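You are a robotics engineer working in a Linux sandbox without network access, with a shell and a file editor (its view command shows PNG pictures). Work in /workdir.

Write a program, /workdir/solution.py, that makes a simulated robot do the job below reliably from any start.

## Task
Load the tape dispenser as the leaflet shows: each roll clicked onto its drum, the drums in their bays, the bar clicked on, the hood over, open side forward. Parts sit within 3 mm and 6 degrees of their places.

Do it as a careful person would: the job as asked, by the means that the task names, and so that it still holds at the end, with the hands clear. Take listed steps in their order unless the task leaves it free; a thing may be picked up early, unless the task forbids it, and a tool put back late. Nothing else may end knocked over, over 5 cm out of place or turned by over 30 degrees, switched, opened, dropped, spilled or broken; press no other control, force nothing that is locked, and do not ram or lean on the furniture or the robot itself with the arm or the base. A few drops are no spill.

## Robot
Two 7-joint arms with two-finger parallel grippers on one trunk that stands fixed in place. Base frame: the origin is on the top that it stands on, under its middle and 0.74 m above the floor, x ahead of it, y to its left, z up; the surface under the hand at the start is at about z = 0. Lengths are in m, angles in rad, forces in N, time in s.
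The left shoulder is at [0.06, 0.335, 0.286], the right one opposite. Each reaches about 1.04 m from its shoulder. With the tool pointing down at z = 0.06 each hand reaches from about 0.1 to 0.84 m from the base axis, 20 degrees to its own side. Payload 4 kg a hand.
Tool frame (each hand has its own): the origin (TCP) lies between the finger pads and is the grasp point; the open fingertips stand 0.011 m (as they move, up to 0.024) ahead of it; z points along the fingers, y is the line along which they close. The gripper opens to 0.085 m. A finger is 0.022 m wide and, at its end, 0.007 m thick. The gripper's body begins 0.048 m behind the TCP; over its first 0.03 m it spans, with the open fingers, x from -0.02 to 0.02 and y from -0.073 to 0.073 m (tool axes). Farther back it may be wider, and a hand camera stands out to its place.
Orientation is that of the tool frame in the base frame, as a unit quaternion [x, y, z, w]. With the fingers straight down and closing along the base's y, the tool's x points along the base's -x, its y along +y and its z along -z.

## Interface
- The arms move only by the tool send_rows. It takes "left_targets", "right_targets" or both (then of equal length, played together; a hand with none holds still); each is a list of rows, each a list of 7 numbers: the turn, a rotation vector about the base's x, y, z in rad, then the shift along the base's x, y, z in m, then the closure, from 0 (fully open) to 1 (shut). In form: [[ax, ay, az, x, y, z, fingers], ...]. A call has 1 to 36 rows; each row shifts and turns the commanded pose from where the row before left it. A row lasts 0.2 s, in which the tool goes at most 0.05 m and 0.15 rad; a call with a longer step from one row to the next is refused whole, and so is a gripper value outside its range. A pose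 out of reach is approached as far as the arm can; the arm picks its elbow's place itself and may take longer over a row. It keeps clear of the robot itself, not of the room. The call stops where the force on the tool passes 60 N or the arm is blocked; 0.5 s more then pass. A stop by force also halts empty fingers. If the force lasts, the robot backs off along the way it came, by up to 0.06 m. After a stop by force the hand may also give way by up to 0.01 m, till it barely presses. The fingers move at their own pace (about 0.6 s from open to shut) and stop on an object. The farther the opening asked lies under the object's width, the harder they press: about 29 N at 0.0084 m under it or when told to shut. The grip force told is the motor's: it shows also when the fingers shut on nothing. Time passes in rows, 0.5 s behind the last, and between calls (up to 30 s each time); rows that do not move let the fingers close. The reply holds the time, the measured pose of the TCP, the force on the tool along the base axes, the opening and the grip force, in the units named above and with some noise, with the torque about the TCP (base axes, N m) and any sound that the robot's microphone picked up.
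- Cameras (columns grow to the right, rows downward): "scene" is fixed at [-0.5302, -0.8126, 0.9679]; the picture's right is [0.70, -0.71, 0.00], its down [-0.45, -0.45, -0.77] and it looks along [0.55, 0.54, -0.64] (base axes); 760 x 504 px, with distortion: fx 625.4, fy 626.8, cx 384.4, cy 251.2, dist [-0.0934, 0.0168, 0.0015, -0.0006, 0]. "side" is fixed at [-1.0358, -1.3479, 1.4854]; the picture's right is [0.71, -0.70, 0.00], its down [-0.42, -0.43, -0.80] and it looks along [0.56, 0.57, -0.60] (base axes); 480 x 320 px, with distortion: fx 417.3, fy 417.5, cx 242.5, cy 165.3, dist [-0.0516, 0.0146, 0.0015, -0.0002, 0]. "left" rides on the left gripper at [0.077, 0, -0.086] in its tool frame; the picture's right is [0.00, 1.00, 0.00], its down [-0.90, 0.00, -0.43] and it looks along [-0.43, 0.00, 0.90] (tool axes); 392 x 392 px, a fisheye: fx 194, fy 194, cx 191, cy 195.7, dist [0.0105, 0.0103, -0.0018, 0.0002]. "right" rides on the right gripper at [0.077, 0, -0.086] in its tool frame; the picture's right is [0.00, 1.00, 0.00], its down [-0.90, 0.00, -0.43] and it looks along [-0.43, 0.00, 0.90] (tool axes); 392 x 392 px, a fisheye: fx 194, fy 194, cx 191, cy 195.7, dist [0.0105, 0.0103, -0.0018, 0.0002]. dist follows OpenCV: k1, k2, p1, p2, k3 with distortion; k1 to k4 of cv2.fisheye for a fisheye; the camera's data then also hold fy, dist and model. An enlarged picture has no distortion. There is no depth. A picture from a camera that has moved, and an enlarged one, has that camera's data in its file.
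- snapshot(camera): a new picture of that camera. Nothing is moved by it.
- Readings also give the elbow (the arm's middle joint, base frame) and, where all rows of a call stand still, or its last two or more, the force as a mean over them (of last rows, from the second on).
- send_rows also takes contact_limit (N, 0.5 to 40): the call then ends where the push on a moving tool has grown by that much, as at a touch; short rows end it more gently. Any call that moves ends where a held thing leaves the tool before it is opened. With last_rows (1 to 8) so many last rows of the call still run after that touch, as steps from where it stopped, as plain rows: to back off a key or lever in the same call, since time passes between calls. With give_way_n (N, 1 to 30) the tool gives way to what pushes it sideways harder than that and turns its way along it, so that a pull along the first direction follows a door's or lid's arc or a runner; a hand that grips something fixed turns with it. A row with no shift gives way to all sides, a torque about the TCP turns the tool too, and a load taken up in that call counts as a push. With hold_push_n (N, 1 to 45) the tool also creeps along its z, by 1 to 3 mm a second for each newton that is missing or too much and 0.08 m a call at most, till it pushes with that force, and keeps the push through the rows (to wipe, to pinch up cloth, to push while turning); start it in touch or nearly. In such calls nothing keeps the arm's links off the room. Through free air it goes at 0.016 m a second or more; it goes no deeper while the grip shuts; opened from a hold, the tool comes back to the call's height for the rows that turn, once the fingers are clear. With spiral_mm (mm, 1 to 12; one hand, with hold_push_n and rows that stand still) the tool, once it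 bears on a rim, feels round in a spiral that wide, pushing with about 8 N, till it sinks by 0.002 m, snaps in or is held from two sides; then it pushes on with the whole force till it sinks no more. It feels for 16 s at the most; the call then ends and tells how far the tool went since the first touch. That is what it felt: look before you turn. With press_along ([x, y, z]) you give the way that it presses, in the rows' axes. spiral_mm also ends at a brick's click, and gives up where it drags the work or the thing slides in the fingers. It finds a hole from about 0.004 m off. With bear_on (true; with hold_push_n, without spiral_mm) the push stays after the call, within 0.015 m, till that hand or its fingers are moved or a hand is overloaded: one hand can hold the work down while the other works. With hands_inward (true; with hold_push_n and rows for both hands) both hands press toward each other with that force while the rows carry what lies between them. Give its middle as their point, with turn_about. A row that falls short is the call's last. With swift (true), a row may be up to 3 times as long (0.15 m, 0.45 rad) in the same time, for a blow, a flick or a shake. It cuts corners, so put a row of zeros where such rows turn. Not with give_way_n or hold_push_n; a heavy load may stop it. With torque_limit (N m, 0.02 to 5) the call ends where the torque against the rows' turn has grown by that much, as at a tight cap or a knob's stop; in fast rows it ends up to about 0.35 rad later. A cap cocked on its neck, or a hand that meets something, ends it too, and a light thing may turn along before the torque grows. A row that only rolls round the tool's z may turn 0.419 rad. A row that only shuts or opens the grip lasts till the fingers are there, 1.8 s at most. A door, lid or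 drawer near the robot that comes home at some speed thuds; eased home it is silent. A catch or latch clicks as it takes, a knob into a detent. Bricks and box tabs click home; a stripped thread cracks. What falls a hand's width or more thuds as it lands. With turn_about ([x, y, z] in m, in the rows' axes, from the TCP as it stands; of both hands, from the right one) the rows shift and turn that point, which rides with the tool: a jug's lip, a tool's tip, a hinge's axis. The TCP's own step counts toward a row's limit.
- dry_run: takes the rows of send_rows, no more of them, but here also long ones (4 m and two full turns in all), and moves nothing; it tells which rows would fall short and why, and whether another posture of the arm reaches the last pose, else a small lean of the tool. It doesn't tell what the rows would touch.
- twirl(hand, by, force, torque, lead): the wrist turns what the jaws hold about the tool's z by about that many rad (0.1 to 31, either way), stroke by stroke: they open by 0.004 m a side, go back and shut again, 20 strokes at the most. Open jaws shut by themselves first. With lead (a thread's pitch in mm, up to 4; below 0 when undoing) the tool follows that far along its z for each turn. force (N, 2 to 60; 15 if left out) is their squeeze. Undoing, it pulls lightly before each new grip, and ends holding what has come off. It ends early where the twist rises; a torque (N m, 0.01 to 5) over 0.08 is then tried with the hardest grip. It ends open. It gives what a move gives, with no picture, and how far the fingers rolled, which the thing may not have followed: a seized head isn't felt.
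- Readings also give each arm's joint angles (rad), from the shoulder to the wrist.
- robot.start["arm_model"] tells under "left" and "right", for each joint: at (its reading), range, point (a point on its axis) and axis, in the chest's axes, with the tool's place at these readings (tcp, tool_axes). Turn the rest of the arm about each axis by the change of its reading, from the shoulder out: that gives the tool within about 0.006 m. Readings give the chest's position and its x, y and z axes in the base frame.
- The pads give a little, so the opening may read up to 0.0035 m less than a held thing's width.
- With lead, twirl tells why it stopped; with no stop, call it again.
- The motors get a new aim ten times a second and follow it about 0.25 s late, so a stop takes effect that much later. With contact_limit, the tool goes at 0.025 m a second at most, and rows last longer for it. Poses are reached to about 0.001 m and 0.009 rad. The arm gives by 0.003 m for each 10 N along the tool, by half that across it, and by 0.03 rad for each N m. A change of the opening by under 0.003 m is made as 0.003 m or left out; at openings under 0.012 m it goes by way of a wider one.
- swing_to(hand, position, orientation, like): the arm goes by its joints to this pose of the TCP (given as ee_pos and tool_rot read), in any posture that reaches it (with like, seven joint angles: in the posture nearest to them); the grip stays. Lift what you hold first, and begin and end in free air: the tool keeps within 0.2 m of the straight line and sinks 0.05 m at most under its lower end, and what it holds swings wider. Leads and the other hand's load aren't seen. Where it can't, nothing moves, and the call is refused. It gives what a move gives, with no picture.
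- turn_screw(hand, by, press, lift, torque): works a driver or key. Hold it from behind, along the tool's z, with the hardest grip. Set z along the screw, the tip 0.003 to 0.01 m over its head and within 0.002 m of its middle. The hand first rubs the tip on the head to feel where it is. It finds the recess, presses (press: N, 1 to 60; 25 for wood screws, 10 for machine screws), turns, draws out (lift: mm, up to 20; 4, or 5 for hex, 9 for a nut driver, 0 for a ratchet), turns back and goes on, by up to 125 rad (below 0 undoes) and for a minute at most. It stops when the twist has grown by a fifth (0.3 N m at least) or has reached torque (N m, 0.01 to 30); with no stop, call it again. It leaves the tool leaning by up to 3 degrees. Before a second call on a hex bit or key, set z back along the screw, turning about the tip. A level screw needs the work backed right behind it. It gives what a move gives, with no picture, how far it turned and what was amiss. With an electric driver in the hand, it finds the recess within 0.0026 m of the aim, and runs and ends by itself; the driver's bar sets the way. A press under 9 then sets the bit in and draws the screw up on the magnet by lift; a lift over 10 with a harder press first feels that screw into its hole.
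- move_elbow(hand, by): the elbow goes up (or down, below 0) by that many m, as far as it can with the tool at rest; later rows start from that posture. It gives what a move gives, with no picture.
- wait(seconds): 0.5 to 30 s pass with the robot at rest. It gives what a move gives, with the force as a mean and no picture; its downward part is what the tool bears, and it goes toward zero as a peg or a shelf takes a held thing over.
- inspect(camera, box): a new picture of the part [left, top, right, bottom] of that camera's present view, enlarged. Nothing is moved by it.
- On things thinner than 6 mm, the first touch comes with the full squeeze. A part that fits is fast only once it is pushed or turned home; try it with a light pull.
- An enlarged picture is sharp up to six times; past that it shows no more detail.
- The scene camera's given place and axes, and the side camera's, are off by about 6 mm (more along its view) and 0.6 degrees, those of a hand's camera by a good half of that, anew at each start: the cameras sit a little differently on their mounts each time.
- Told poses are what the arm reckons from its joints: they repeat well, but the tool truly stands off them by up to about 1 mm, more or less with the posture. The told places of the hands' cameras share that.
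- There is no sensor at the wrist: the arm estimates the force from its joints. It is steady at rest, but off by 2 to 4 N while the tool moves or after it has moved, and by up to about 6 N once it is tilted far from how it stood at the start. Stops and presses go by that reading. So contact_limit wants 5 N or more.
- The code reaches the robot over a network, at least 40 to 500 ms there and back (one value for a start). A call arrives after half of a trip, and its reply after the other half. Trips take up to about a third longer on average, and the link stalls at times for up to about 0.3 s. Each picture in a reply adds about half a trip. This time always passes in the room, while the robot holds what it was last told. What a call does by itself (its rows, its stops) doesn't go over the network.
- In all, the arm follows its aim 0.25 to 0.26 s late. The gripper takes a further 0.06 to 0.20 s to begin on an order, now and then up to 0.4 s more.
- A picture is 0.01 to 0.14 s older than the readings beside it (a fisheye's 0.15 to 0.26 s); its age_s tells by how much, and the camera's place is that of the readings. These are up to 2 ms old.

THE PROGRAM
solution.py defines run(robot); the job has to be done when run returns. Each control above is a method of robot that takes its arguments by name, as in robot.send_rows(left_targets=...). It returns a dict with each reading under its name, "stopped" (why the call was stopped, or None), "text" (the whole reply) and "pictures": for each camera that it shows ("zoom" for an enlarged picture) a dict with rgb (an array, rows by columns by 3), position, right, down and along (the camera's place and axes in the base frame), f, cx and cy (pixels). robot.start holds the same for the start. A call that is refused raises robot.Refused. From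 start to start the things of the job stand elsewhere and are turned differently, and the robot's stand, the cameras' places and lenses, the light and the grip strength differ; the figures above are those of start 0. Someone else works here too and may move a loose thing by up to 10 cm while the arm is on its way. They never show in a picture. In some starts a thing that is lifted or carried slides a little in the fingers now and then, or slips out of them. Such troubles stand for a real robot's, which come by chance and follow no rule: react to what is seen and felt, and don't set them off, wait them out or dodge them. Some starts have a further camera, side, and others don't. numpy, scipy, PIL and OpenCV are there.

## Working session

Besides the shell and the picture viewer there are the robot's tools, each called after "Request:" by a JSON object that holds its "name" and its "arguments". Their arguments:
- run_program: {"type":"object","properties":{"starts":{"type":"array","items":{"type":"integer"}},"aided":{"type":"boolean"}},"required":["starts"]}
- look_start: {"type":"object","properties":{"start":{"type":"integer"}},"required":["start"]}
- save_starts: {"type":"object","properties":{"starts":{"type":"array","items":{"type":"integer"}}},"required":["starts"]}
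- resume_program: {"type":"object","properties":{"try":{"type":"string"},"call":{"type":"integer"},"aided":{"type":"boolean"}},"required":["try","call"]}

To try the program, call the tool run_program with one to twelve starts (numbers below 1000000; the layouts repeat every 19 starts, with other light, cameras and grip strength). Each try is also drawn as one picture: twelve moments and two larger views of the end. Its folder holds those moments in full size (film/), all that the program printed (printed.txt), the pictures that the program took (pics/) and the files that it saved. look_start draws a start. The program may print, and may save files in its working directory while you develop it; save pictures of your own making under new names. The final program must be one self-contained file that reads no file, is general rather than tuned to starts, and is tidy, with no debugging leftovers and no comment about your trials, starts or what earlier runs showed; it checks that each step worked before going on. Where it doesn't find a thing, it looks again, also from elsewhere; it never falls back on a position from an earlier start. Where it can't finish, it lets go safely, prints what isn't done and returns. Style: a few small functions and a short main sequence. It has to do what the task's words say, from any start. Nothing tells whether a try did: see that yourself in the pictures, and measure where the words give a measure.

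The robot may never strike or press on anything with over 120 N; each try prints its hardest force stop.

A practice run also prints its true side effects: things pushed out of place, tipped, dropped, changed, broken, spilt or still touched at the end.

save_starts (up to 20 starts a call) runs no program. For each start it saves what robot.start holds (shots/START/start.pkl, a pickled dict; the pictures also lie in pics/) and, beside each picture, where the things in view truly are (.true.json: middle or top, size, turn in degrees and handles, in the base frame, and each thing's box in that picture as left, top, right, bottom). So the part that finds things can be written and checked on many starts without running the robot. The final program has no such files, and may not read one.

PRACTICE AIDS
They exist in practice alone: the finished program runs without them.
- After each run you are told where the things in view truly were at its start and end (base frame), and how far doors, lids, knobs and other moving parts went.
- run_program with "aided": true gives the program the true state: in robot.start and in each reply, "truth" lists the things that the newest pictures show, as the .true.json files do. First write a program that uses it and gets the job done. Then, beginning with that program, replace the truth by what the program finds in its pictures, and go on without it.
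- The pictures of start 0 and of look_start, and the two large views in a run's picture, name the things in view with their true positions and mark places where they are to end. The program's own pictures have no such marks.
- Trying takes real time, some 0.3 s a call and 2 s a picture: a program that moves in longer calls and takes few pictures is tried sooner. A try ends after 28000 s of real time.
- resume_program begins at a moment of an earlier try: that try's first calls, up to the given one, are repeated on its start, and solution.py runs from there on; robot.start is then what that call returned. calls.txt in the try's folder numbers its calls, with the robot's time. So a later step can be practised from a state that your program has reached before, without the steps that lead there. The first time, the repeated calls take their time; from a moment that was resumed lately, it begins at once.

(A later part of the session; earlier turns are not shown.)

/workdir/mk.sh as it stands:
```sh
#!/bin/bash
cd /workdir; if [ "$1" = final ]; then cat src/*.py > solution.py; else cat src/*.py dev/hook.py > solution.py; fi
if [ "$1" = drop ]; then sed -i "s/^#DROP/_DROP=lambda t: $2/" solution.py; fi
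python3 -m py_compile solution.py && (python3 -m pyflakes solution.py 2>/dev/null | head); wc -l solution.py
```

```bash
cd /workdir; grep -n "" runs/063_start132/log.txt | awk -F: '{t=$2+0; if (t>825 && t<965) print}' | cut -c1-220 | head -90; cat src/f_hand.py
```

```text
420:  830.0   fit#134 dispenser l1 share 0.52 d [-1.07 -0.28 -2.49] 0.2deg err [-1.55 -1.02 -0.6 ] tilt 0.3/0 yaw -10.5/-11.0 0.1s
421:  830.0   fit#135 dispenser l1 share 0.53 d [-1.19 -0.04 -3.4 ] 0.2deg err [-1.67 -0.78 -1.51] tilt 0.2/0 yaw -10.5/-11.0 0.1s
422:  831.5 sink off [ 0.22 -0.01 51.42] [-0.11 -0.05  0.17]
423:  836.4    ! send_rows stopped in row 21 (left hand): the force on the tool changed by as much as was asked; the   
424:  836.4  -> sink True off [0.32 0.79 7.92] [-0.11 -0.05 -0.08] F [-0.8, -0.1, 1.9]
425:  838.0    ! send_rows  snap 
426:  840.3  -> press click True
427:  840.3   offsets hood 260.2 -14.2 90.4
428:  840.3 pick hood
429:  843.2 travel left [1.2  0.34 0.   1.56 0.   1.24 0.82] [ 0.22 -0.08  0.27] 0deg
430:  848.9   fit#136 hood l1 share 0.86 d [ 0.04 -0.2   1.26] 0.8deg err [-0.49  1.11  0.03] tilt 0.8/0 yaw -100.6/-101.0 0.1s
431:  851.1   fit#137 hood l1 share 0.74 d [ 0.21 -0.45 -0.74] 0.4deg err [-0.27  0.66 -0.71] tilt 0.4/0 yaw -100.7/-101.0 0.1s
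432:  853.9   hold off [-0.61  0.6   0.36] [1.2  0.5  0.   1.78 0.   0.87 0.81]
433:  855.2   width left 36.5/0.0 -> 19.8/35.9
434:  858.9 put hood left
435:  858.9 travel left [ 0.73  0.63  0.    1.08 -0.    1.44 -0.28] [ 0.47 -0.04  0.28] 0deg
436:  863.3    ! swing_to stopped (left hand): the held thing left the tool; the commanded pose is now the measured  thud stopped (left hand): the held thing left the tool; the commanded pose is now the measured one
437:  863.3 PRINT the hood slipped out; trying again
438:  863.3 find hood
439:  863.3 travel left [ 1.05  0.22 -0.    1.72  0.    1.2   0.84] [ 0.25 -0.    0.27] 0deg
440:  865.2 travel right [ 0.06  0.4  -0.    1.82 -0.48  1.51 -0.36] [ 0.31 -0.17  0.25] 42deg
441:  869.0 travel left [ 0.2   0.24 -0.01  2.13 -0.93  0.99 -0.17] [0.34 0.06 0.24] 42deg
442:  873.6 travel right [ 0.29  0.69 -0.    1.14 -0.11  1.68  1.6 ] [ 0.49 -0.17  0.24] 22deg
443:  881.8 travel right [1.58 0.41 0.   1.54 0.19 1.53 1.55] [0.11 0.03 0.27] 22deg
444:  891.1 travel right [-3.   -0.34  0.04  1.97  0.33  1.74 -2.63] [-0.06 -0.24  0.38] 22deg
445:  891.1  -> follow NO WAY
446:  891.1 travel left [-0.33 -0.39 -0.02  2.2  -0.65  1.7  -1.49] [0.16 0.17 0.37] 42deg
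447:  909.6   cands [(0.147, 0.47, -0.02), (0.132, 0.45, -0.27), (0.079, 0.15, 0.12), (0.057, 0.04, -0.08)] 0.7s
448:  909.6   fit#138 hood l6 share 0.16 d [-6.18  0.51 -0.84] 1.2deg err [367.82  -9.96  -0.84] tilt 90.1/90 yaw -1.2/-105.0 0.3s
449:  909.6   fit#139 hood l6 share 0.21 d [-1.94 12.   -0.7 ] 1.4deg err [ 361.83 -114.62   -0.7 ] tilt 89.9/90 yaw 168.4/-105.0 0.2s
450:  909.6   fit#140 hood l6 share 0.49 d [-14.35   3.27   0.93] 1.6deg err [ 16.74 133.23   0.93] tilt 90.1/90 yaw -15.4/-105.0 0.2s
451:  909.6   fit#141 hood l6 share 0.45 d [ 0.21 -1.05  0.82] 1.7deg err [-38.87  56.05   0.82] tilt 89.9/90 yaw 164.8/-105.0 0.2s
452:  909.6   fit#142 hood l6 share 0.15 d [  0.54 -10.68  -0.82] 0.7deg err [ 253.78 -242.32   -0.82] tilt 90.0/90 yaw -119.5/-105.0 0.3s
453:  909.6   fit#143 hood l6 share 0.38 d [-1.13  5.47 -0.24] 1.2deg err [-0.78 -0.37 -0.24] tilt 89.7/90 yaw -104.1/-105.0 0.3s
454:  909.6   fit#144 hood l6 share 0.05 d [-0.27  0.56  1.03] 0.7deg err [425.14 222.07   1.03] tilt 90.0/90 yaw -177.3/-105.0 0.1s
455:  909.6   fit#145 hood l6 share 0.50 d [-8.17  2.25  0.68] 1.2deg err [-7.82 47.5   0.68] tilt 89.8/90 yaw 165.2/-105.0 0.2s
456:  909.6   fit#146 hood l6 share 0.06 d [ 0.29 -3.57 -0.22] 0.4deg err [414.59 243.89  12.28] tilt 0.0/90 yaw 75.1/-105.0 0.1s
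457:  909.6   fit#147 hood l6 share 0.32 d [-2.79 -3.45  0.08] 1.1deg err [-87.13  21.45   0.08] tilt 90.3/90 yaw 75.8/-105.0 0.2s
458:  909.6   fit#148 hood l6 share 0.04 d [-1.   -0.23  1.91] 2.3deg err [381.05 227.61  14.41] tilt 0.1/90 yaw 167.5/-105.0 0.2s
459:  909.6   fit#149 hood l6 share 0.13 d [-1.9  -8.37 -0.73] 0.8deg err [308.11 274.85  11.77] tilt 0.2/90 yaw 0.8/-105.0 0.2s
460:  909.6 examine hood [0.11 0.06 0.06]
461:  909.6 travel right [ 0.87  0.36 -0.    1.81 -0.31  1.24  1.15] [ 0.2  -0.02  0.22] 22deg
462:  919.3 travel right [1.67 0.41 0.   1.59 0.35 1.33 1.38] [0.12 0.08 0.25] 22deg
463:  923.1 travel left [1.32 0.71 0.   1.31 0.05 1.85 0.51] [ 0.16 -0.01  0.24] 42deg
464:  937.4   fit#150 hood l3 share 0.55 d [-3.07  1.34  1.5 ] 0.9deg err [ 13.67 134.58   2.44] tilt 90.7/90 yaw -15.0/-105.0 0.1s
465:  937.4   fit#151 hood l3 share 0.42 d [ 7.29 10.84 -7.44] 15.4deg err [-17.68 142.65   2.28] tilt 90.7/90 yaw -14.8/-105.0 0.1s
466:  937.4   fit#152 hood l3 share 0.57 d [-1.37  2.61 18.72] 12.3deg err [-31.13 129.08  16.22] tilt 74.4/90 yaw -15.1/-105.0 0.1s
467:  937.4   fit#153 hood l3 share 0.38 d [1.96 3.33 0.24] 4.2deg err [-31.72 146.45   1.85] tilt 90.7/90 yaw -14.7/-105.0 0.1s
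468:  937.4   fit#154 hood l3 share 0.47 d [ 6.08 -2.05 22.43] 4.8deg err [-28.66 125.89  21.47] tilt 74.7/90 yaw -11.0/-105.0 0.1s
469:  937.4   fit#155 hood l3 share 0.50 d [28.56 -6.42  7.37] 7.4deg err [ 10.43 135.41   2.25] tilt 90.7/90 yaw -14.9/-105.0 0.1s
470:  937.4   fit#156 hood l3 share 0.19 d [-0.26 -0.46 73.7 ] 6.5deg err [-12.07 138.72  56.81] tilt 84.4/90 yaw -51.0/-105.0 0.1s
471:  937.4   fit#157 hood l3 share 0.39 d [ 0.34 -3.58 18.32] 1.8deg err [-28.36 146.6    9.03] tilt 87.5/90 yaw -14.7/-105.0 0.1s
472:  937.4   fit#158 hood l3 share 0.47 d [ 1.45 -3.84 28.34] 7.3deg err [-13.05 122.98  19.5 ] tilt 74.3/90 yaw -11.7/-105.0 0.1s
473:  937.4 study hood [0.07 0.05 0.07]
474:  937.4 judge 
475:  937.4   fit#159 hood l3 share 0.41 d [-0.96  1.82  9.58] 10.2deg err [-32.09 130.9   25.8 ] tilt 72.8/90 yaw -6.5/-105.0 0.1s
476:  937.4   fit#160 hood* l3 share 0.00 d [0. 0. 0.] 0.0deg err [-32.09 130.9   25.8 ] tilt 72.8/90 yaw -6.5/-105.0 0.0s
477:  937.4 open_side_votes 
478:  937.4  -> open_side_votes -0.01
479:  937.4 open_side_votes 
480:  937.4  -> open_side_votes 0.13
481:  937.4 open_side_votes 
482:  937.4  -> open_side_votes -0.19
483:  937.4  -> judge 0.21 0.00
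484:  937.4  -> study False
485:  937.4 examine hood [ 0.09 -0.03  0.06]
486:  937.4 travel left [1.39 0.47 0.   1.5  0.   1.55 0.48] [ 0.13 -0.03  0.25] 22deg
487:  943.5 travel right [ 0.97  0.69 -0.    1.43 -0.18  1.74  0.8 ] [ 0.2  -0.02  0.22] 42deg
488:  954.5 travel right [1.54 0.45 0.   1.58 0.2  1.45 1.58] [0.13 0.03 0.24] 22deg
489:  960.2   fit#161 hood r3 share 0.54 d [-2.35  0.88 -1.2 ] 0.7deg err [-10.17  48.38  -0.52] tilt 90.1/90 yaw 164.7/-105.0 0.1s
490:  960.2   fit#162 hood r3 share 0.39 d [-1.76 -0.43  0.8 ] 1.6deg err [-1.13 -0.77 -0.89] tilt 90.0/90 yaw -105.0/-105.0 0.1s
491:  960.2   fit#163 hood r3 share 0.45 d [-1.24  3.67 60.13] 4.1deg err [-23.35  43.51  58.49] tilt 48.0/90 yaw 167.3/-105.0 0.1s
492:  960.2   fit#164 hood r3 share 0.31 d [ 1.05 -2.7  27.1 ] 3.2deg err [-15.1   12.7   15.66] tilt 73.5/90 yaw -105.4/-105.0 0.1s
493:  960.2   fit#165 hood r3 share 0.20 d [ 0.22  2.44 25.46] 3.3deg err [-6.93 29.05 16.74] tilt 75.8/90 yaw -103.5/-105.0 0.2s
494:  960.2   fit#166 hood r3 share 0.19 d [-7.61 -4.79 59.37] 14.2deg err [ 2.32 32.81 56.47] tilt 76.7/90 yaw 21.3/-105.0 0.2s
495:  960.2   fit#167 hood r3 share 0.23 d [-1.07  2.29 23.75] 1.9deg err [-6.96 32.63 13.91] tilt 76.3/90 yaw -104.9/-105.0 0.2s
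496:  960.2   fit#168 hood r3 share 0.24 d [-0.92  3.44 21.28] 2.4deg err [-7.02 30.82 13.12] tilt 76.4/90 yaw -105.2/-105.0 0.2s
497:  960.2   fit#169 hood r3 share 0.13 d [-3.07 -1.45 37.52] 17.9deg err [ 2.84 28.31 52.73] tilt 73.6/90 yaw -37.2/-105.0 0.2s
498:  960.2 study hood [ 0.09 -0.03  0.05]
499:  960.2 judge 
500:  960.2   fit#170 hood r3 share 0.53 d [-0.07  0.01 -0.02] 0.0deg err [-10.24  48.39  -0.54] tilt 90.1/90 yaw 164.6/-105.0 0.2s
501:  960.2   fit#171 hood* r3 share 0.06 d [0.02 0.07 0.  ] 0.0deg err [-10.22  48.46  -0.54] tilt 90.1/90 yaw 164.6/-105.0 0.1s
502:  960.2 open_side_votes 
503:  960.2  -> open_side_votes 0.06
504:  960.2 open_side_votes 
505:  960.2  -> open_side_votes 0.11
506:  960.2 open_side_votes 
507:  960.2  -> open_side_votes 0.00
508:  960.2  -> judge 0.29 0.01
509:  960.2  -> study False
# ---------------------------------------------------------------- moving

class Hand:
    """One arm: its readings, its moves and what it holds."""

    def __init__(self, bench, side):
        self.bench, self.side = bench, side
        self.chain = Chain(bench.robot.start, side)
        self.eye = inverse(self.pose) @ camera_pose(bench.robot.start["pictures"][side])
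        self.asked = self.opening
        self.load, self.grasp, self.grip, self.width, self.felt = None, None, None, 0, None
        self.shunned = []

    def reading(self, name):
        return self.bench.state[f"{self.side}_{name}"]

    @property
    def pose(self):
        return frame(self.reading("ee_pos"), Rotation.from_quat(self.reading("tool_rot")).as_rotvec())

    @property
    def joints(self):
        return np.array(self.reading("joint angles"))

    @property
    def opening(self):
        return float(np.clip(self.reading("gripper_width"), 0, OPEN))

    @property
    def squeeze(self):
        return self.reading("finger_force")

    @property
    def other(self):
        return next(hand for hand in self.bench.hands if hand is not self)

    def carried(self):
        """The hand and its load as balls in the tool's frame."""
        if not self.load:
            return hand_balls(self.opening)
        points = carry(self.grip, self.load.probes)
        return np.vstack([hand_balls(self.opening), np.c_[points, np.full(len(points), 4 * MM)]])

    def body(self):
        return self.chain.balls(self.joints, hand_balls(self.opening))[0]

    def send(self, steps, **limits):
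        rows = [[*map(float, step), 1 - self.asked / OPEN] for step in steps]
        return self.bench.call("send_rows", **{f"{self.side}_targets": rows}, **limits)

    def set_opening(self, opening):
        if abs(opening - self.asked) > 1e-4:
            self.asked = opening
            self.send([np.zeros(6)])

    def move(self, pose, speed=0.025, **limits):
        """Goes straight to the pose; tells whether the move was stopped."""
        way = np.r_[turn_between(self.pose, pose), pose[:3, 3] - self.pose[:3, 3]]
        count = min(36, int(max(np.linalg.norm(way[:3]) / 0.1, np.linalg.norm(way[3:]) / speed)) + 1)
        return bool(self.send([way / count] * count, **limits)["stopped"])

    def reach(self, pose, **limits):
        """A straight move that has to arrive."""
        for _ in range(3):
            self.move(pose, **limits)
            self.check_load()
            distance, angle = apart(self.pose, pose)
            if distance < 3 * MM and angle < 2 * DEG:
                return
        self.shunned.append(pose)
        raise Trouble(f"the {self.side} hand was held up")

    def swing(self, joints, halvings=2):
        """Goes by the joints, in legs that are short enough to follow the planned way."""
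        for goal in np.linspace(self.joints, joints, int(np.abs(joints - self.joints).max() / 1.3) + 2)[1:]:
            pose = self.chain.forward(goal)[0][0]
            try:
                self.bench.call("swing_to", hand=self.side, position=pose[:3, 3].tolist(), like=goal.tolist(),
                                orientation=Rotation.from_matrix(pose[:3, :3]).as_quat().tolist())
            except Refusal:
                if halvings:
                    self.swing((self.joints + goal) / 2, halvings - 1)
                    self.swing(goal, halvings - 1)
            self.check_load()
            if apart(self.pose, pose)[0] > 0.015:
                raise Trouble(f"the {self.side} arm didn't get through")

    def shut_gently(self, opening):
        """Finds the lightest grip that holds: more than about 2 N would flatten a ring."""
        for attempt in range(12):
            self.set_opening(opening + 5 * MM)
            self.asked = opening
            self.send([np.zeros(6)] * 4)
            if 0.55 < self.squeeze < 2 + 0.2 * attempt or opening < 6 * MM:
                return
            if self.squeeze < 2:
                opening -= FINGER_STEP
            else:
                opening = max(opening + FINGER_STEP, self.opening - 0.4 * MM)

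    def take_hold(self, thing, grasp):
        if grasp.within:
            self.set_opening(grasp.width)
        elif thing.soft:
            self.shut_gently(grasp.width)
        else:
            self.set_opening(0)
        if not -6.5 * MM < self.opening - grasp.width < 3.5 * MM or self.squeeze < 0.5 and not grasp.within:
            self.set_opening(grasp.opening)
            thing.sure = False
            raise Trouble(f"the fingers missed the {thing.name}")
        self.load, self.grasp, self.grip = thing, grasp, inverse(self.pose) @ thing.pose
        self.width, self.felt = self.opening, thing.pose

    def let_go(self, opening):
        self.load = None
        self.set_opening(opening)

    def track_load(self, squeeze_before):
        """Keeps up with the load's pose, and with the place where it was last felt."""
        self.load.pose = self.pose @ self.grip
        if max(squeeze_before, self.squeeze) > 0.5:
            self.felt = self.load.pose

    def check_load(self, unseen=False):
        if self.load and (self.opening < self.width / 2 or unseen and self.squeeze < 0.5):
            thing, self.load = self.load, None
            thing.pose, thing.missed_at, thing.sure, thing.slips = self.felt, thing.pose, False, thing.slips + 1
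            raise Trouble(f"the {thing.name} slipped out")


class Room:
    """What one arm has to keep clear of: with the other arm as it stands, or else folded away."""

    def __init__(self, hand, without=(), other_arm=True, extra=MAST[:0]):
        self.hand, things = hand, hand.bench.things
        skins = [carry(t.pose, t.shape.skin) for t in things.values()
                 if t.pose is not None and t is not hand.load and t not in without]
        self.things = cKDTree(np.vstack(skins + [-Z]))
        other = hand.other
        self.balls = np.vstack([MAST, extra, other.chain.column, other.body() if other_arm else other.chain.folded])
        self.body = cKDTree(self.balls[:, :3])
        self.wall = hand.bench.wall()

    def gaps(self, joints, carried):
        """For each posture the least gap to anything but the table, and the height of its lowest point."""
        balls = self.hand.chain.balls(joints, carried)
        centres, radii = balls[..., :3], balls[..., 3]
        distance, nearest = self.body.query(centres, k=3, distance_upper_bound=0.2)
        gap = (distance - self.balls[nearest.clip(0, len(self.balls) - 1), 3]).min(-1)
        gap = np.minimum(gap, self.things.query(centres, distance_upper_bound=0.12, eps=0.02)[0])
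        gap = np.minimum(gap, centres @ self.wall[:3] + self.wall[3])
        own = np.concatenate([np.broadcast_to(self.hand.chain.column[::2], (len(balls), 5, 4)), balls[:, :5]], 1)
        far = np.linalg.norm(centres[:, 14:, None] - own[:, None, :, :3], axis=-1) - own[:, None, :, 3]
        gap[:, 14:] = np.minimum(gap[:, 14:], far.min(-1))
        return (gap - radii).min(1).clip(None, 0.06), (centres[..., 2] - radii).min(1)

    def rate(self, tools, carried, ways=(), least=3 * MM, in_tool=False, upright=0.7):
        """Cost of each tool pose, come to from these offsets, and the posture at the farthest offset."""
        chain, hand = self.hand.chain, self.hand
        _, first, copies = np.unique(tools[:, :3].round(4) + 0.0, axis=0, return_index=True, return_inverse=True)
        tools = tools[first]
        joints, fine = chain.solve(tools)
        cost = np.where(fine, upright * (np.arccos(-tools[:, 2, 2].clip(-1, 1)) / (45 * DEG)) ** 2, np.inf)
        for pose in hand.shunned:
            distance, angle = apart(tools, pose)
            cost += 3 * np.exp(-(distance / 0.15) ** 2 - (angle / 0.5) ** 2)
        for way in (0 * Z, *ways):
            left = np.flatnonzero(cost < np.inf)
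            if not len(left):
                break
            poses = tools[left]
            poses[:, :3, 3] += poses[:, :3, :3] @ way if in_tool else way
            reached, fine = chain.solve(poses, joints[left]) if way.any() else (joints[left], True)
            gap, lowest = self.gaps(reached, carried)
            fine &= (np.abs(reached - joints[left]).max(1) < 0.9) & (gap > least) & (lowest > 0)
            crowding = 3 * np.exp(-gap.clip(0) / 0.006) + 0.8 * np.exp(-gap.clip(0) / 0.03)
            cost[left] += np.where(fine, (crowding + strain(reached)) / (1 + len(ways)) ** 0.5, np.inf)
            joints[left] = reached
        cost += 0.06 * np.abs(joints - hand.joints).max(1)
        return cost[copies.ravel()], joints[copies.ravel()]

    def route(self, goal):
        """Postures that lead to the goal through free air, high over the table."""
        start, carried = self.hand.joints, self.hand.carried()
        gap, lowest = self.gaps(np.array([start, goal]), carried)
        if gap[1] < -2 * MM or lowest[1] < 0.03:
            return None
        margin = np.minimum(0.022, np.minimum(0.7 * gap, gap - 2 * MM))
        floor = np.minimum(self.hand.bench.floor, lowest - 0.008)

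        def free(joints):
            ends = np.abs(joints[:, None] - [start, goal]).max(-1) < 0.35
            gaps, heights = self.gaps(joints, carried)
            return (gaps > np.where(ends, margin, 0.022).min(1)) & (heights > floor.min())

        def leg_free(a, b):
            return free(np.linspace(a, b, int(np.abs(b - a) @ (25, 25, 15, 20, 10, 10, 4)) + 2)).all()

        if leg_free(start, goal):
            return [goal]
        between = postures_between(self.hand.chain, start, goal)
        return shortest_way(np.vstack([start, goal, between[free(between)][:200]]), leg_free)


def postures_between(chain, start, goal, count=500):
    """Random postures about the way between two, with the arm more or less drawn in."""
    along, drawn_in, scatter = RANDOM.uniform((-0.1, 0, 0), (1.1, 1, 1.3), (count, 3)).T[..., None]
    joints = start + along * (goal - start)
    joints += drawn_in * (chain.facing(0, -0.1) - joints) * (0, 1, 1, 1, 1, 1, 0)
    joints += scatter * RANDOM.normal(size=(count, 7)) * (0.3, 0.2, 0.05, 0.25, 0.2, 0.3, 0.3)
    return joints.clip(chain.limits[:, 0] + 0.1, chain.limits[:, 1] - 0.1)


def shortest_way(postures, leg_free):
    """The postures that lead from the first to the second by free legs, if there are such."""
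    lengths, checked = cdist(*[postures * (1, 1, 0.7, 0.8, 0.5, 0.5, 0.2)] * 2) + 0.15, set()
    for _ in range(600):
        before = dijkstra(lengths, indices=1, return_predecessors=True)[1]
        path = [0]
        while path[-1] > 1 or len(path) == 1:
            path.append(before[path[-1]])
        if path[-1] < 0:
            break
        for a, b in zip(path, path[1:]):
            if (a, b) not in checked and not leg_free(postures[a], postures[b]):
                lengths[a, b] = lengths[b, a] = 0
                break
            checked.add((a, b))
        else:
            return postures[path[1:]]
    return None


def strain(joints):
    """A cost for postures that are stretched, twisted, behind the mast or near the ends of the joints."""
    size = np.abs(joints)
    excess = np.array([(joints[:, 0] - 1.85) / 0.25, (0.55 - size[:, 3]) / 0.25, (size[:, 3] - 2.3) / 0.2,
                       (size[:, 5] - 1.8) / 0.2, (size[:, 6] - 2.4) / 0.5])
    return (np.sum(excess.clip(0) ** 2, 0) + 2 * size[:, 2] ** 2 + 0.1 * size[:, 4] ** 2
            + 0.4 * np.exp(-(size[:, 5] / 0.25) ** 2))


def make_way(hand, postures):
    """Folds the other arm away if it is near these postures."""
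    other = hand.other
    busy = hand.chain.balls(postures, hand.carried()).reshape(-1, 4)[::2]

    def gap(joints):
        balls = other.chain.balls(joints, other.carried())[:, ::2]
        return np.array([(cdist(b[:, :3], busy[:, :3]) - b[:, 3:] - busy[:, 3]).min() for b in balls])

    if gap(other.joints)[0] > 0.09:
        return
    parks = np.vstack([other.chain.facing(np.arange(-2.1, 2.2, 0.3), lean, 1.65) for lean in (-0.1, -0.35, -0.55)])
    parks[:, 6] = other.joints[6].clip(-2.5, 2.5)
    cost = 3 * np.exp(-gap(parks) / 0.06) + 0.15 * np.abs(parks - other.joints).max(1)
    cost += 0.5 * (parks[:, 0] - 0.9).clip(0) + strain(parks)
    cost[Room(other).gaps(parks, other.carried())[0] < 0.03] = np.inf
    for k in np.argsort(cost)[:3]:
        if cost[k] == np.inf or follow(other, parks[k]):
            return


def follow(hand, goal):
    """Takes an arm to a posture while the other stays; tells whether there was a way."""
    legs = Room(hand).route(goal)
    for leg in [] if legs is None else legs:
        hand.swing(leg)
    return legs is not None


def travel(hand, goal):
    make_way(hand, np.linspace(hand.joints, goal, 5)[1:])
    try:
        if not follow(hand, goal):
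            raise Trouble(f"no free way for the {hand.side} arm")
    except Trouble:
        hand.shunned.append(hand.chain.forward(goal)[0][0])
        raise
```

```bash
cd /workdir; ./mk.sh final; cp solution.py dev/final_v2.py
```

```text
2081 solution.py
```

Request:
{"name": "run_program", "arguments": {"starts": [1000,1001,1002,1003,1004,1005,1006,1007,1008,1009]}}

```text
start 1000: the program ran to its end; ended at 863 s after 487 calls; force stops 0; side effects: none; picture: runs/064_start1000/film.png
truly, at the start (base frame, m): bench tape dispenser middle [0.219, 0.088, 0.042], turned 173.0 degrees; yellow drum middle [0.364, 0.53, 0.023], turned -92.0 degrees; red drum middle [0.196, 0.55, 0.025], turned -99.0 degrees; blue drum middle [0.356, 0.326, 0.035], turned -92.0 degrees; clear dust hood middle [0.354, -0.144, 0.068], turned -86.0 degrees; narrow tape roll middle [0.213, 0.336, 0.006], turned -139.0 degrees; medium tape roll middle [0.023, 0.19, 0.012], turned -89.0 degrees; wide tape roll middle [0.224, -0.086, 0.018], turned -13.0 degrees; tape rest bar middle [0.211, -0.26, 0.006], turned 66.0 degrees; loading board middle [0.36, 0.428, 0.007], turned -92.0 degrees; leaflet middle [0.577, 0.182, 0.133], turned -96.0 degrees; sealed tape carton middle [0.61, 0.63, 0.055], turned -84.0 degrees
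truly, at the end (base frame, m): bench tape dispenser middle [0.219, 0.088, 0.042], turned 173.0 degrees; yellow drum middle [0.276, 0.064, 0.07], turned 83.0 degrees; red drum middle [0.229, 0.071, 0.07], turned -97.0 degrees; blue drum middle [0.17, 0.078, 0.07], turned 83.0 degrees; clear dust hood middle [0.217, 0.072, 0.082], turned 173.0 degrees; narrow tape roll middle [0.276, 0.064, 0.07], turned -97.0 degrees; medium tape roll middle [0.229, 0.071, 0.07], turned -97.0 degrees; wide tape roll middle [0.17, 0.078, 0.07], turned 83.0 degrees; tape rest bar middle [0.228, 0.157, 0.058], turned -7.0 degrees; loading board middle [0.36, 0.428, 0.007], turned -92.0 degrees; leaflet middle [0.577, 0.182, 0.133], turned -96.0 degrees
the dispenser isn't where it was; beginning the step anew
no way to carry the bar to its place; trying again

start 1001: the program ran to its end; ended at 844 s after 453 calls; force stops 0; side effects: none; picture: runs/064_start1001/film.png
truly, at the start (base frame, m): bench tape dispenser middle [0.225, 0.008, 0.042], turned 8.0 degrees; yellow drum middle [0.37, 0.41, 0.023], turned -93.0 degrees; red drum middle [0.406, 0.057, 0.025], turned 16.0 degrees; blue drum middle [0.358, 0.207, 0.035], turned -93.0 degrees; clear dust hood middle [0.448, -0.298, 0.068], turned -86.0 degrees; narrow tape roll middle [0.199, 0.349, 0.006], turned 144.0 degrees; medium tape roll middle [0.12, 0.185, 0.012], turned -64.0 degrees; wide tape roll middle [0.321, -0.264, 0.018], turned -95.0 degrees; tape rest bar middle [0.211, -0.414, 0.006], turned 121.0 degrees; leaflet middle [0.603, 0.036, 0.133], turned -87.0 degrees; loading board middle [0.364, 0.309, 0.007], turned -93.0 degrees
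truly, at the end (base frame, m): bench tape dispenser middle [0.225, 0.008, 0.042], turned 8.0 degrees; yellow drum middle [0.163, 0.016, 0.07], turned 97.0 degrees; red drum middle [0.211, 0.023, 0.07], turned 97.0 degrees; blue drum middle [0.27, 0.03, 0.07], turned -82.0 degrees; clear dust hood middle [0.224, 0.025, 0.082], turned 8.0 degrees; narrow tape roll middle [0.163, 0.016, 0.07], turned -83.0 degrees; medium tape roll middle [0.211, 0.023, 0.07], turned 97.0 degrees; wide tape roll middle [0.27, 0.03, 0.07], turned -82.0 degrees; tape rest bar middle [0.234, -0.061, 0.058], turned -172.0 degrees; loading board middle [0.364, 0.309, 0.007], turned -94.0 degrees; leaflet middle [0.603, 0.036, 0.133], turned -87.0 degrees
the 24 mm roll isn't where it was; trying again

start 1002: the program ran to its end; ended at 840 s after 479 calls; force stops 0; side effects: none; picture: runs/064_start1002/film.png
truly, at the start (base frame, m): bench tape dispenser middle [0.37, -0.01, 0.042], turned -86.0 degrees; yellow drum middle [0.378, 0.415, 0.023], turned -82.0 degrees; red drum middle [0.391, 0.314, 0.029], turned -82.0 degrees; blue drum middle [0.214, 0.109, 0.031], turned -118.0 degrees; clear dust hood middle [0.419, -0.241, 0.068], turned 96.0 degrees; narrow tape roll middle [0.19, 0.393, 0.006], turned -79.0 degrees; medium tape roll middle [0.014, 0.199, 0.012], turned -1.0 degrees; wide tape roll middle [0.181, -0.051, 0.018], turned 49.0 degrees; tape rest bar middle [0.267, -0.501, 0.006], turned 93.0 degrees; leaflet middle [0.603, -0.012, 0.133], turned -89.0 degrees; loading board middle [0.391, 0.314, 0.007], turned -82.0 degrees
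truly, at the end (base frame, m): bench tape dispenser middle [0.37, -0.01, 0.042], turned -86.0 degrees; yellow drum middle [0.382, 0.051, 0.07], turned 4.0 degrees; red drum middle [0.385, 0.003, 0.07], turned 4.0 degrees; blue drum middle [0.39, -0.056, 0.07], turned -176.0 degrees; clear dust hood middle [0.386, -0.009, 0.082], turned -86.0 degrees; narrow tape roll middle [0.382, 0.051, 0.07], turned 4.0 degrees; medium tape roll middle [0.385, 0.003, 0.07], turned 4.0 degrees; wide tape roll middle [0.39, -0.056, 0.07], turned 4.0 degrees; tape rest bar middle [0.3, -0.015, 0.058], turned 94.0 degrees; leaflet middle [0.603, -0.012, 0.133], turned -89.0 degrees; loading board middle [0.391, 0.313, 0.007], turned -83.0 degrees
the loaded blue drum slipped out; trying again

start 1003: the program ran to its end; ended at 1184 s after 637 calls; force stops 0; side effects: none; picture: runs/064_start1003/film.png
truly, at the start (base frame, m): bench tape dispenser middle [0.297, 0.162, 0.042], turned 130.0 degrees; yellow drum middle [0.445, 0.385, 0.019], turned -82.0 degrees; red drum middle [0.579, 0.287, 0.029], turned -138.0 degrees; blue drum middle [0.503, 0.219, 0.035], turned -138.0 degrees; clear dust hood middle [0.11, -0.069, 0.068], turned 49.0 degrees; narrow tape roll middle [0.468, 0.575, 0.006], turned -109.0 degrees; medium tape roll middle [0.291, 0.423, 0.012], turned 114.0 degrees; wide tape roll middle [0.039, 0.142, 0.018], turned 64.0 degrees; tape rest bar middle [0.023, -0.164, 0.006], turned 140.0 degrees; leaflet middle [0.4, -0.093, 0.133], turned -135.0 degrees; loading board middle [0.579, 0.287, 0.007], turned -138.0 degrees
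truly, at the end (base frame, m): bench tape dispenser middle [0.297, 0.162, 0.042], turned 130.0 degrees; yellow drum middle [0.323, 0.106, 0.07], turned 40.0 degrees; red drum middle [0.292, 0.143, 0.07], turned 40.0 degrees; blue drum middle [0.253, 0.189, 0.07], turned 40.0 degrees; clear dust hood middle [0.285, 0.152, 0.082], turned 130.0 degrees; narrow tape roll middle [0.323, 0.106, 0.07], turned 40.0 degrees; medium tape roll middle [0.292, 0.143, 0.07], turned -140.0 degrees; wide tape roll middle [0.253, 0.189, 0.07], turned -140.0 degrees; tape rest bar middle [0.351, 0.207, 0.058], turned -50.0 degrees; leaflet middle [0.4, -0.093, 0.133], turned -135.0 degrees; loading board middle [0.581, 0.287, 0.007], turned -138.0 degrees
the hood isn't where it was; trying again
the hood isn't where it was; trying again
the hood isn't where it was; trying again
the hood isn't where it was; trying again
the hood isn't where it was; trying again
the hood isn't where it was; trying again
the hood isn't where it was; trying again
the hood isn't where it was; trying again
the hood isn't where it was; trying again
the hood isn't where it was; trying again
the hood isn't where it was; trying again
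the hood isn't where it was; trying again
the bar wouldn't go into its place; beginning the step anew
the hood isn't where it was; trying again
the hood slipped out; trying again

start 1004: the program ran to its end; ended at 857 s after 452 calls; force stops 0; side effects: none; picture: runs/064_start1004/film.png
truly, at the start (base frame, m): bench tape dispenser middle [0.298, -0.282, 0.042], turned 28.0 degrees; yellow drum middle [0.35, 0.165, 0.023], turned -89.0 degrees; red drum middle [0.351, 0.063, 0.029], turned -89.0 degrees; blue drum middle [0.478, 0.052, 0.031], turned -55.0 degrees; clear dust hood middle [0.351, -0.492, 0.068], turned -8.0 degrees; narrow tape roll middle [0.187, 0.093, 0.006], turned -23.0 degrees; medium tape roll middle [0.181, -0.043, 0.012], turned -176.0 degrees; wide tape roll middle [0.155, -0.557, 0.018], turned 163.0 degrees; tape rest bar middle [0.32, -0.741, 0.006], turned -112.0 degrees; leaflet middle [0.594, -0.228, 0.133], turned -86.0 degrees; loading board middle [0.351, 0.063, 0.007], turned -89.0 degrees; sealed tape carton middle [0.61, 0.28, 0.055], turned -84.0 degrees
truly, at the end (base frame, m): bench tape dispenser middle [0.298, -0.282, 0.042], turned 28.0 degrees; yellow drum middle [0.237, -0.295, 0.07], turned -62.0 degrees; red drum middle [0.28, -0.274, 0.07], turned 118.0 degrees; blue drum middle [0.333, -0.245, 0.07], turned 118.0 degrees; clear dust hood middle [0.29, -0.268, 0.082], turned 28.0 degrees; narrow tape roll middle [0.237, -0.295, 0.07], turned 118.0 degrees; medium tape roll middle [0.28, -0.274, 0.07], turned -62.0 degrees; wide tape roll middle [0.333, -0.245, 0.07], turned 118.0 degrees; tape rest bar middle [0.33, -0.344, 0.058], turned 28.0 degrees; leaflet middle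 [0.594, -0.228, 0.133], turned -86.0 degrees; loading board middle [0.351, 0.063, 0.007], turned -89.0 degrees

start 1005: the program ran to its end; ended at 762 s after 441 calls; force stops 0; side effects: none; picture: runs/064_start1005/film.png
truly, at the start (base frame, m): bench tape dispenser middle [0.244, 0.115, 0.042], turned -93.0 degrees; yellow drum middle [0.544, 0.384, 0.019], turned 14.0 degrees; red drum middle [0.355, 0.39, 0.029], turned -90.0 degrees; blue drum middle [0.355, 0.288, 0.035], turned -90.0 degrees; clear dust hood middle [0.348, -0.125, 0.068], turned -93.0 degrees; narrow tape roll middle [0.076, 0.474, 0.006], turned 33.0 degrees; medium tape roll middle [0.207, 0.325, 0.012], turned 37.0 degrees; wide tape roll middle [0.359, -0.347, 0.018], turned -17.0 degrees; tape rest bar middle [0.16, -0.216, 0.006], turned 1.0 degrees; leaflet middle [0.548, 0.096, 0.133], turned -88.0 degrees; loading board middle [0.355, 0.39, 0.007], turned -90.0 degrees; sealed tape carton middle [0.61, 0.63, 0.055], turned -84.0 degrees
truly, at the end (base frame, m): bench tape dispenser middle [0.244, 0.115, 0.042], turned -93.0 degrees; yellow drum middle [0.262, 0.175, 0.07], turned -3.0 degrees; red drum middle [0.26, 0.127, 0.07], turned -3.0 degrees; blue drum middle [0.258, 0.066, 0.07], turned -3.0 degrees; clear dust hood middle [0.259, 0.116, 0.082], turned -93.0 degrees; narrow tape roll middle [0.262, 0.175, 0.07], turned -3.0 degrees; medium tape roll middle [0.26, 0.127, 0.07], turned 177.0 degrees; wide tape roll middle [0.258, 0.066, 0.07], turned 177.0 degrees; tape rest bar middle [0.174, 0.119, 0.058], turned -93.0 degrees; leaflet middle [0.548, 0.096, 0.133], turned -88.0 degrees; loading board middle [0.356, 0.39, 0.007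], turned -90.0 degrees

start 1006: the program ran to its end; ended at 614 s after 276 calls; force stops 0; side effects: none; picture: runs/064_start1006/film.png
truly, at the start (base frame, m): bench tape dispenser middle [0.473, -0.058, 0.042], turned -11.0 degrees; yellow drum middle [0.986, -0.062, 0.019], turned 93.0 degrees; red drum middle [0.779, -0.053, 0.029], turned -176.0 degrees; blue drum middle [0.677, -0.06, 0.035], turned -176.0 degrees; clear dust hood middle [0.217, -0.078, 0.068], turned -101.0 degrees; narrow tape roll middle [0.458, 0.138, 0.006], turned 76.0 degrees; medium tape roll middle [0.734, 0.117, 0.012], turned 17.0 degrees; wide tape roll middle [0.387, 0.27, 0.018], turned -160.0 degrees; tape rest bar middle [0.214, 0.058, 0.006], turned 177.0 degrees; leaflet middle [0.534, -0.301, 0.133], turned -176.0 degrees
truly, at the end (base frame, m): bench tape dispenser middle [0.473, -0.058, 0.042], turned -11.0 degrees; yellow drum middle [1.039, -0.054, 0.019], turned -70.0 degrees; red drum middle [0.779, -0.053, 0.029], turned -176.0 degrees; blue drum middle [0.677, -0.06, 0.035], turned -176.0 degrees; clear dust hood middle [0.217, -0.078, 0.068], turned -101.0 degrees; narrow tape roll middle [0.458, 0.138, 0.006], turned 76.0 degrees; medium tape roll middle [0.734, 0.117, 0.012], turned 17.0 degrees; wide tape roll middle [0.387, 0.27, 0.018], turned -160.0 degrees; tape rest bar middle [0.214, 0.058, 0.006], turned 177.0 degrees; loading board middle [0.779, -0.053, 0.007], turned -176.0 degrees; sealed tape carton middle [1.03, -0.31, 0.055], turned -174.0 degrees
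the yellow drum wouldn't go into its place; beginning the step anew
no way to carry the yellow drum to its place; trying again
no way to carry the yellow drum to its place; trying again
no way to carry the yellow drum to its place; trying again
no way to carry the yellow drum to its place; trying again
no way to carry the yellow drum to its place; trying again
no way to carry the yellow drum to its place; trying again
no way to carry the yellow drum to its place; trying again
no way to carry the yellow drum to its place; trying again
no way to carry the yellow drum to its place; trying again
no way to carry the yellow drum to its place; trying again
no way to carry the yellow drum to its place; trying again
no way to carry the yellow drum to its place; trying again
the yellow drum wouldn't go into its place; beginning the step anew
no way to carry the yellow drum to its place; trying again
no way to carry the yellow drum to its place; trying again
no way to carry the yellow drum to its place; trying again
no way to carry the yellow drum to its place; trying again
no way to carry the yellow drum to its place; trying again
no way to carry the yellow drum to its place; trying again
no way to carry the yellow drum to its place; trying again
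no way to carry the yellow drum to its place; trying again
no way to carry the yellow drum to its place; trying again
no way to carry the yellow drum to its place; trying again
no way to carry the yellow drum to its place; trying again
no way to carry the yellow drum to its place; trying again
the yellow drum wouldn't go into its place; beginning the step anew
no way to carry the yellow drum to its place; trying again
no way to carry the yellow drum to its place; trying again
no way to carry the yellow drum to its place; trying again
no way to carry the yellow drum to its place; trying again
no way to carry the yellow drum to its place; trying again
no way to carry the yellow drum to its place; trying again
no way to carry the yellow drum to its place; trying again
no way to carry the yellow drum to its place; trying again
no way to carry the yellow drum to its place; trying again
no way to carry the yellow drum to its place; trying again
no way to carry the yellow drum to its place; trying again
no way to carry the yellow drum to its place; trying again
Giving up: the yellow drum wouldn't go into its place. Not done: the yellow drum with its roll, the red drum with its roll, the blue drum with its roll, the bar, the hood.

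start 1007: the program ran to its end; ended at 695 s after 405 calls; force stops 0; side effects: none; picture: runs/064_start1007/film.png
truly, at the start (base frame, m): bench tape dispenser middle [0.244, -0.004, 0.042], turned 168.0 degrees; yellow drum middle [0.416, 0.412, 0.023], turned -105.0 degrees; red drum middle [0.389, 0.314, 0.029], turned -105.0 degrees; blue drum middle [0.362, 0.216, 0.035], turned -105.0 degrees; clear dust hood middle [0.394, -0.314, 0.068], turned -96.0 degrees; narrow tape roll middle [0.22, 0.457, 0.006], turned -78.0 degrees; medium tape roll middle [0.194, 0.219, 0.012], turned 33.0 degrees; wide tape roll middle [0.167, -0.235, 0.018], turned -107.0 degrees; tape rest bar middle [0.168, -0.464, 0.006], turned -44.0 degrees; leaflet middle [0.603, 0.048, 0.133], turned -93.0 degrees; loading board middle [0.389, 0.314, 0.007], turned -105.0 degrees
truly, at the end (base frame, m): bench tape dispenser middle [0.244, -0.004, 0.042], turned 168.0 degrees; yellow drum middle [0.3, -0.032, 0.07], turned -102.0 degrees; red drum middle [0.253, -0.022, 0.07], turned -102.0 degrees; blue drum middle [0.193, -0.009, 0.07], turned -102.0 degrees; clear dust hood middle [0.24, -0.02, 0.082], turned 167.0 degrees; narrow tape roll middle [0.3, -0.032, 0.07], turned -102.0 degrees; medium tape roll middle [0.253, -0.022, 0.07], turned -102.0 degrees; wide tape roll middle [0.193, -0.009, 0.07], turned -102.0 degrees; tape rest bar middle [0.259, 0.064, 0.058], turned 168.0 degrees; loading board middle [0.389, 0.314, 0.007], turned -106.0 degrees; leaflet middle [0.603, 0.048, 0.133], turned -93.0 degrees

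start 1008: the program ran to its end; ended at 940 s after 500 calls; force stops 0; side effects: none; picture: runs/064_start1008/film.png
truly, at the start (base frame, m): bench tape dispenser middle [0.3, -0.263, 0.042], turned 84.0 degrees; yellow drum middle [0.362, 0.307, 0.023], turned -91.0 degrees; red drum middle [0.43, -0.048, 0.025], turned 6.0 degrees; blue drum middle [0.326, -0.067, 0.031], turned -104.0 degrees; clear dust hood middle [0.294, -0.617, 0.068], turned 15.0 degrees; narrow tape roll middle [0.19, 0.234, 0.006], turned -79.0 degrees; medium tape roll middle [0.156, 0.079, 0.012], turned 23.0 degrees; wide tape roll middle [0.029, -0.207, 0.018], turned 100.0 degrees; tape rest bar middle [0.204, -0.45, 0.006], turned 36.0 degrees; leaflet middle [0.602, -0.129, 0.133], turned -93.0 degrees; loading board middle [0.36, 0.205, 0.007], turned -91.0 degrees
truly, at the end (base frame, m): bench tape dispenser middle [0.3, -0.263, 0.042], turned 84.0 degrees; yellow drum middle [0.278, -0.321, 0.07], turned -6.0 degrees; red drum middle [0.283, -0.273, 0.07], turned 174.0 degrees; blue drum middle [0.289, -0.213, 0.07], turned -6.0 degrees; clear dust hood middle [0.285, -0.262, 0.082], turned 84.0 degrees; narrow tape roll middle [0.278, -0.321, 0.07], turned 174.0 degrees; medium tape roll middle [0.283, -0.273, 0.07], turned 174.0 degrees; wide tape roll middle [0.289, -0.213, 0.07], turned 174.0 degrees; tape rest bar middle [0.369, -0.271, 0.058], turned 84.0 degrees; leaflet middle [0.602, -0.129, 0.133], turned -93.0 degrees; loading board middle [0.36, 0.206, 0.007], turned -91.0 degrees
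the 24 mm roll isn't where it was; trying again

start 1009: the program ran to its end; ended at 927 s after 498 calls; force stops 0; side effects: none; picture: runs/064_start1009/film.png
truly, at the start (base frame, m): bench tape dispenser middle [0.218, 0.279, 0.042], turned 94.0 degrees; yellow drum middle [0.494, 0.554, 0.019], turned -147.0 degrees; red drum middle [0.252, 0.596, 0.025], turned 95.0 degrees; blue drum middle [0.355, 0.488, 0.035], turned -90.0 degrees; clear dust hood middle [0.378, 0.025, 0.068], turned -79.0 degrees; narrow tape roll middle [0.133, 0.745, 0.006], turned -12.0 degrees; medium tape roll middle [0.149, 0.551, 0.012], turned -4.0 degrees; wide tape roll middle [0.164, 0.054, 0.018], turned 166.0 degrees; tape rest bar middle [0.163, -0.072, 0.006], turned -161.0 degrees; leaflet middle [0.562, 0.257, 0.133], turned -90.0 degrees; loading board middle [0.355, 0.59, 0.007], turned -90.0 degrees
truly, at the end (base frame, m): bench tape dispenser middle [0.218, 0.279, 0.042], turned 94.0 degrees; yellow drum middle [0.207, 0.218, 0.07], turned -176.0 degrees; red drum middle [0.203, 0.266, 0.07], turned 4.0 degrees; blue drum middle [0.2, 0.326, 0.07], turned -176.0 degrees; clear dust hood middle [0.202, 0.278, 0.082], turned 94.0 degrees; narrow tape roll middle [0.207, 0.218, 0.07], turned 4.0 degrees; medium tape roll middle [0.203, 0.266, 0.07], turned -176.0 degrees; wide tape roll middle [0.2, 0.326, 0.07], turned 4.0 degrees; tape rest bar middle [0.288, 0.284, 0.058], turned 94.0 degrees; leaflet middle [0.562, 0.257, 0.133], turned -90.0 degrees; loading board middle [0.355, 0.591, 0.007], turned -89.0 degrees
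```

View /workdir/runs/064_start1006/film.png

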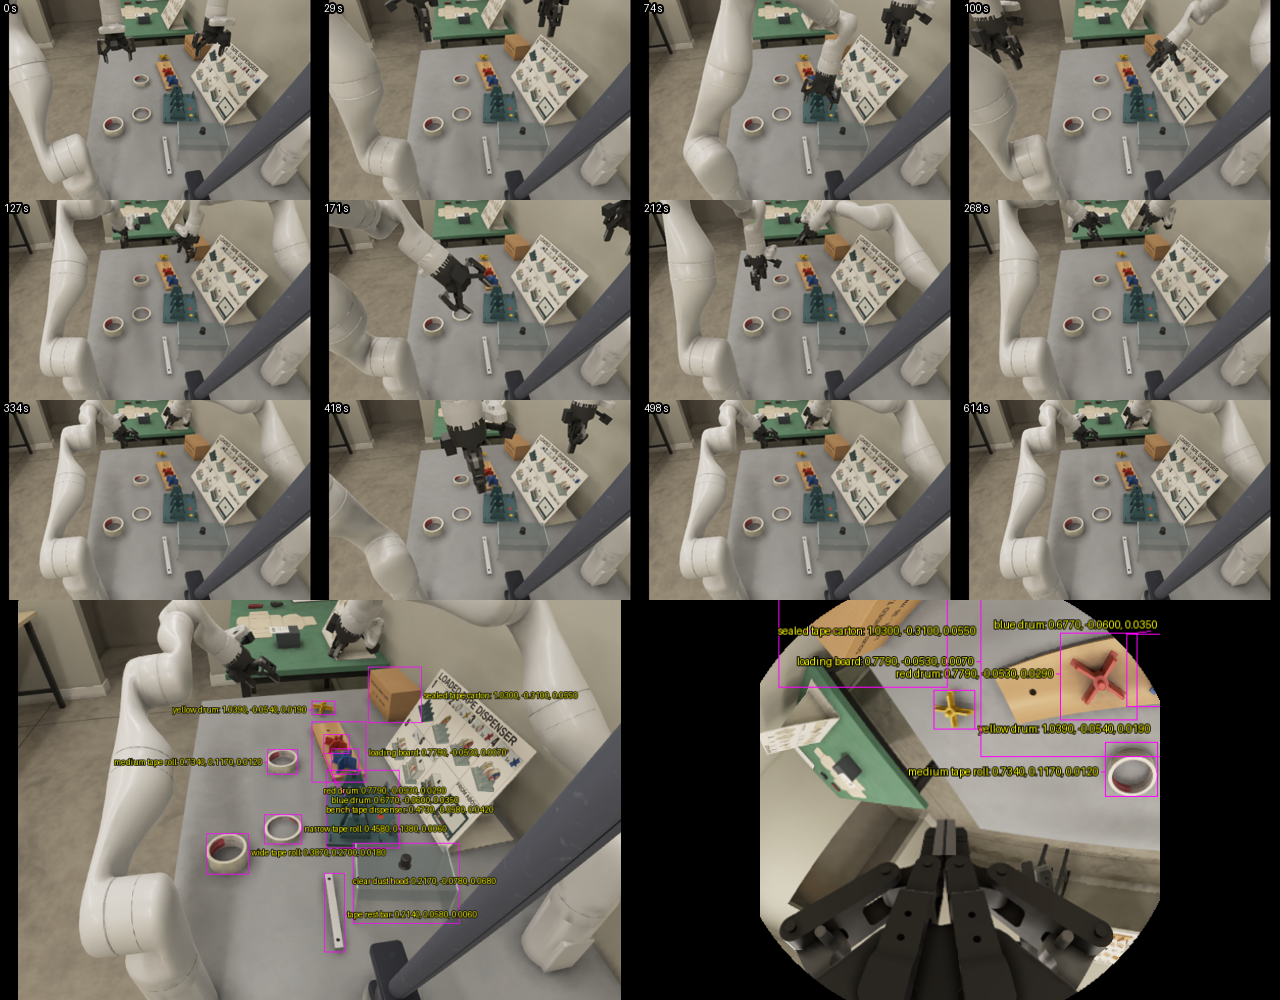

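```bash
cd /workdir; awk 'NR>60' runs/064_start1006/calls.txt | cut -c1-200 | head -150
```

```text
61 137.0 s swing_to
62 140.3 s swing_to
63 140.3 s snapshot
64 149.9 s swing_to
65 150.0 s inspect
66 154.0 s inspect
67 156.9 s swing_to
68 157.0 s inspect
69 158.5 s swing_to
70 161.5 s swing_to
71 161.6 s inspect
72 166.2 s swing_to
73 166.2 s inspect
74 171.3 s swing_to
75 171.4 s inspect
76 172.6 s inspect
77 177.2 s swing_to
78 177.3 s inspect
79 186.6 s swing_to
80 186.7 s inspect
81 190.0 s swing_to
82 190.1 s inspect
83 193.8 s swing_to
84 193.9 s inspect
85 200.4 s swing_to
86 200.5 s inspect
87 201.4 s inspect
88 206.6 s swing_to
89 206.7 s inspect
90 206.9 s inspect
91 209.2 s send_rows
92 212.4 s swing_to
93 214.3 s swing_to
94 215.1 s send_rows
95 215.1 s inspect
96 217.5 s send_rows
97 217.5 s inspect
98 219.2 s send_rows
99 221.3 s send_rows
100 222.1 s send_rows
101 223.2 s send_rows
102 224.9 s send_rows
103 227.2 s send_rows
104 230.1 s swing_to
105 235.9 s swing_to
106 238.7 s swing_to
107 242.0 s swing_to
108 246.4 s swing_to
109 246.5 s snapshot
110 250.2 s swing_to
111 253.9 s swing_to
112 257.5 s swing_to
113 257.8 s snapshot
114 261.3 s swing_to
115 264.1 s swing_to
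116 264.1 s snapshot
117 267.8 s swing_to
118 270.7 s swing_to
119 270.7 s snapshot
120 277.2 s swing_to
121 277.2 s inspect
122 281.2 s swing_to
123 284.3 s swing_to
124 284.4 s inspect
125 288.6 s swing_to
126 292.1 s swing_to
127 292.2 s inspect
128 300.6 s swing_to
129 300.6 s inspect
130 305.8 s swing_to
131 309.6 s swing_to
132 313.3 s swing_to
133 316.9 s swing_to
134 317.0 s inspect
135 321.6 s swing_to
136 325.3 s swing_to
137 329.0 s swing_to
138 329.1 s inspect
139 334.4 s swing_to
140 334.5 s inspect
141 338.9 s swing_to
142 342.6 s swing_to
143 346.2 s swing_to
144 349.9 s swing_to
145 350.0 s inspect
146 354.6 s swing_to
147 358.5 s swing_to
148 358.6 s snapshot
149 362.8 s swing_to
150 366.5 s swing_to
151 366.6 s snapshot
152 370.6 s swing_to
153 370.7 s snapshot
154 374.0 s swing_to
155 376.7 s swing_to
156 376.7 s snapshot
157 379.9 s swing_to
158 384.3 s swing_to
159 388.7 s swing_to
160 388.8 s snapshot
161 390.3 s swing_to
162 391.2 s swing_to
163 393.1 s swing_to
164 396.9 s swing_to
165 396.9 s snapshot
166 404.6 s swing_to
167 417.9 s swing_to
168 421.6 s swing_to
169 421.7 s snapshot
170 421.8 s snapshot
171 421.9 s snapshot
172 438.2 s swing_to
173 438.3 s inspect
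174 441.6 s swing_to
175 444.2 s swing_to
176 447.0 s swing_to
177 450.3 s swing_to
178 450.4 s inspect
179 454.5 s swing_to
180 454.6 s inspect
181 460.9 s inspect
182 464.4 s swing_to
183 467.1 s swing_to
184 467.2 s inspect
185 470.5 s inspect
186 470.6 s inspect
187 473.9 s inspect
188 474.0 s inspect
189 477.1 s inspect
190 477.2 s inspect
191 480.3 s inspect
192 480.4 s inspect
193 483.7 s inspect
194 483.8 s inspect
195 487.1 s inspect
196 487.2 s inspect
197 490.6 s inspect
198 490.8 s inspect
199 494.4 s inspect
200 494.5 s inspect
201 497.7 s inspect
202 497.9 s inspect
203 500.9 s inspect
204 501.0 s inspect
205 504.2 s inspect
206 504.3 s inspect
207 507.4 s inspect
208 507.6 s inspect
209 510.7 s inspect
210 510.8 s inspect
```

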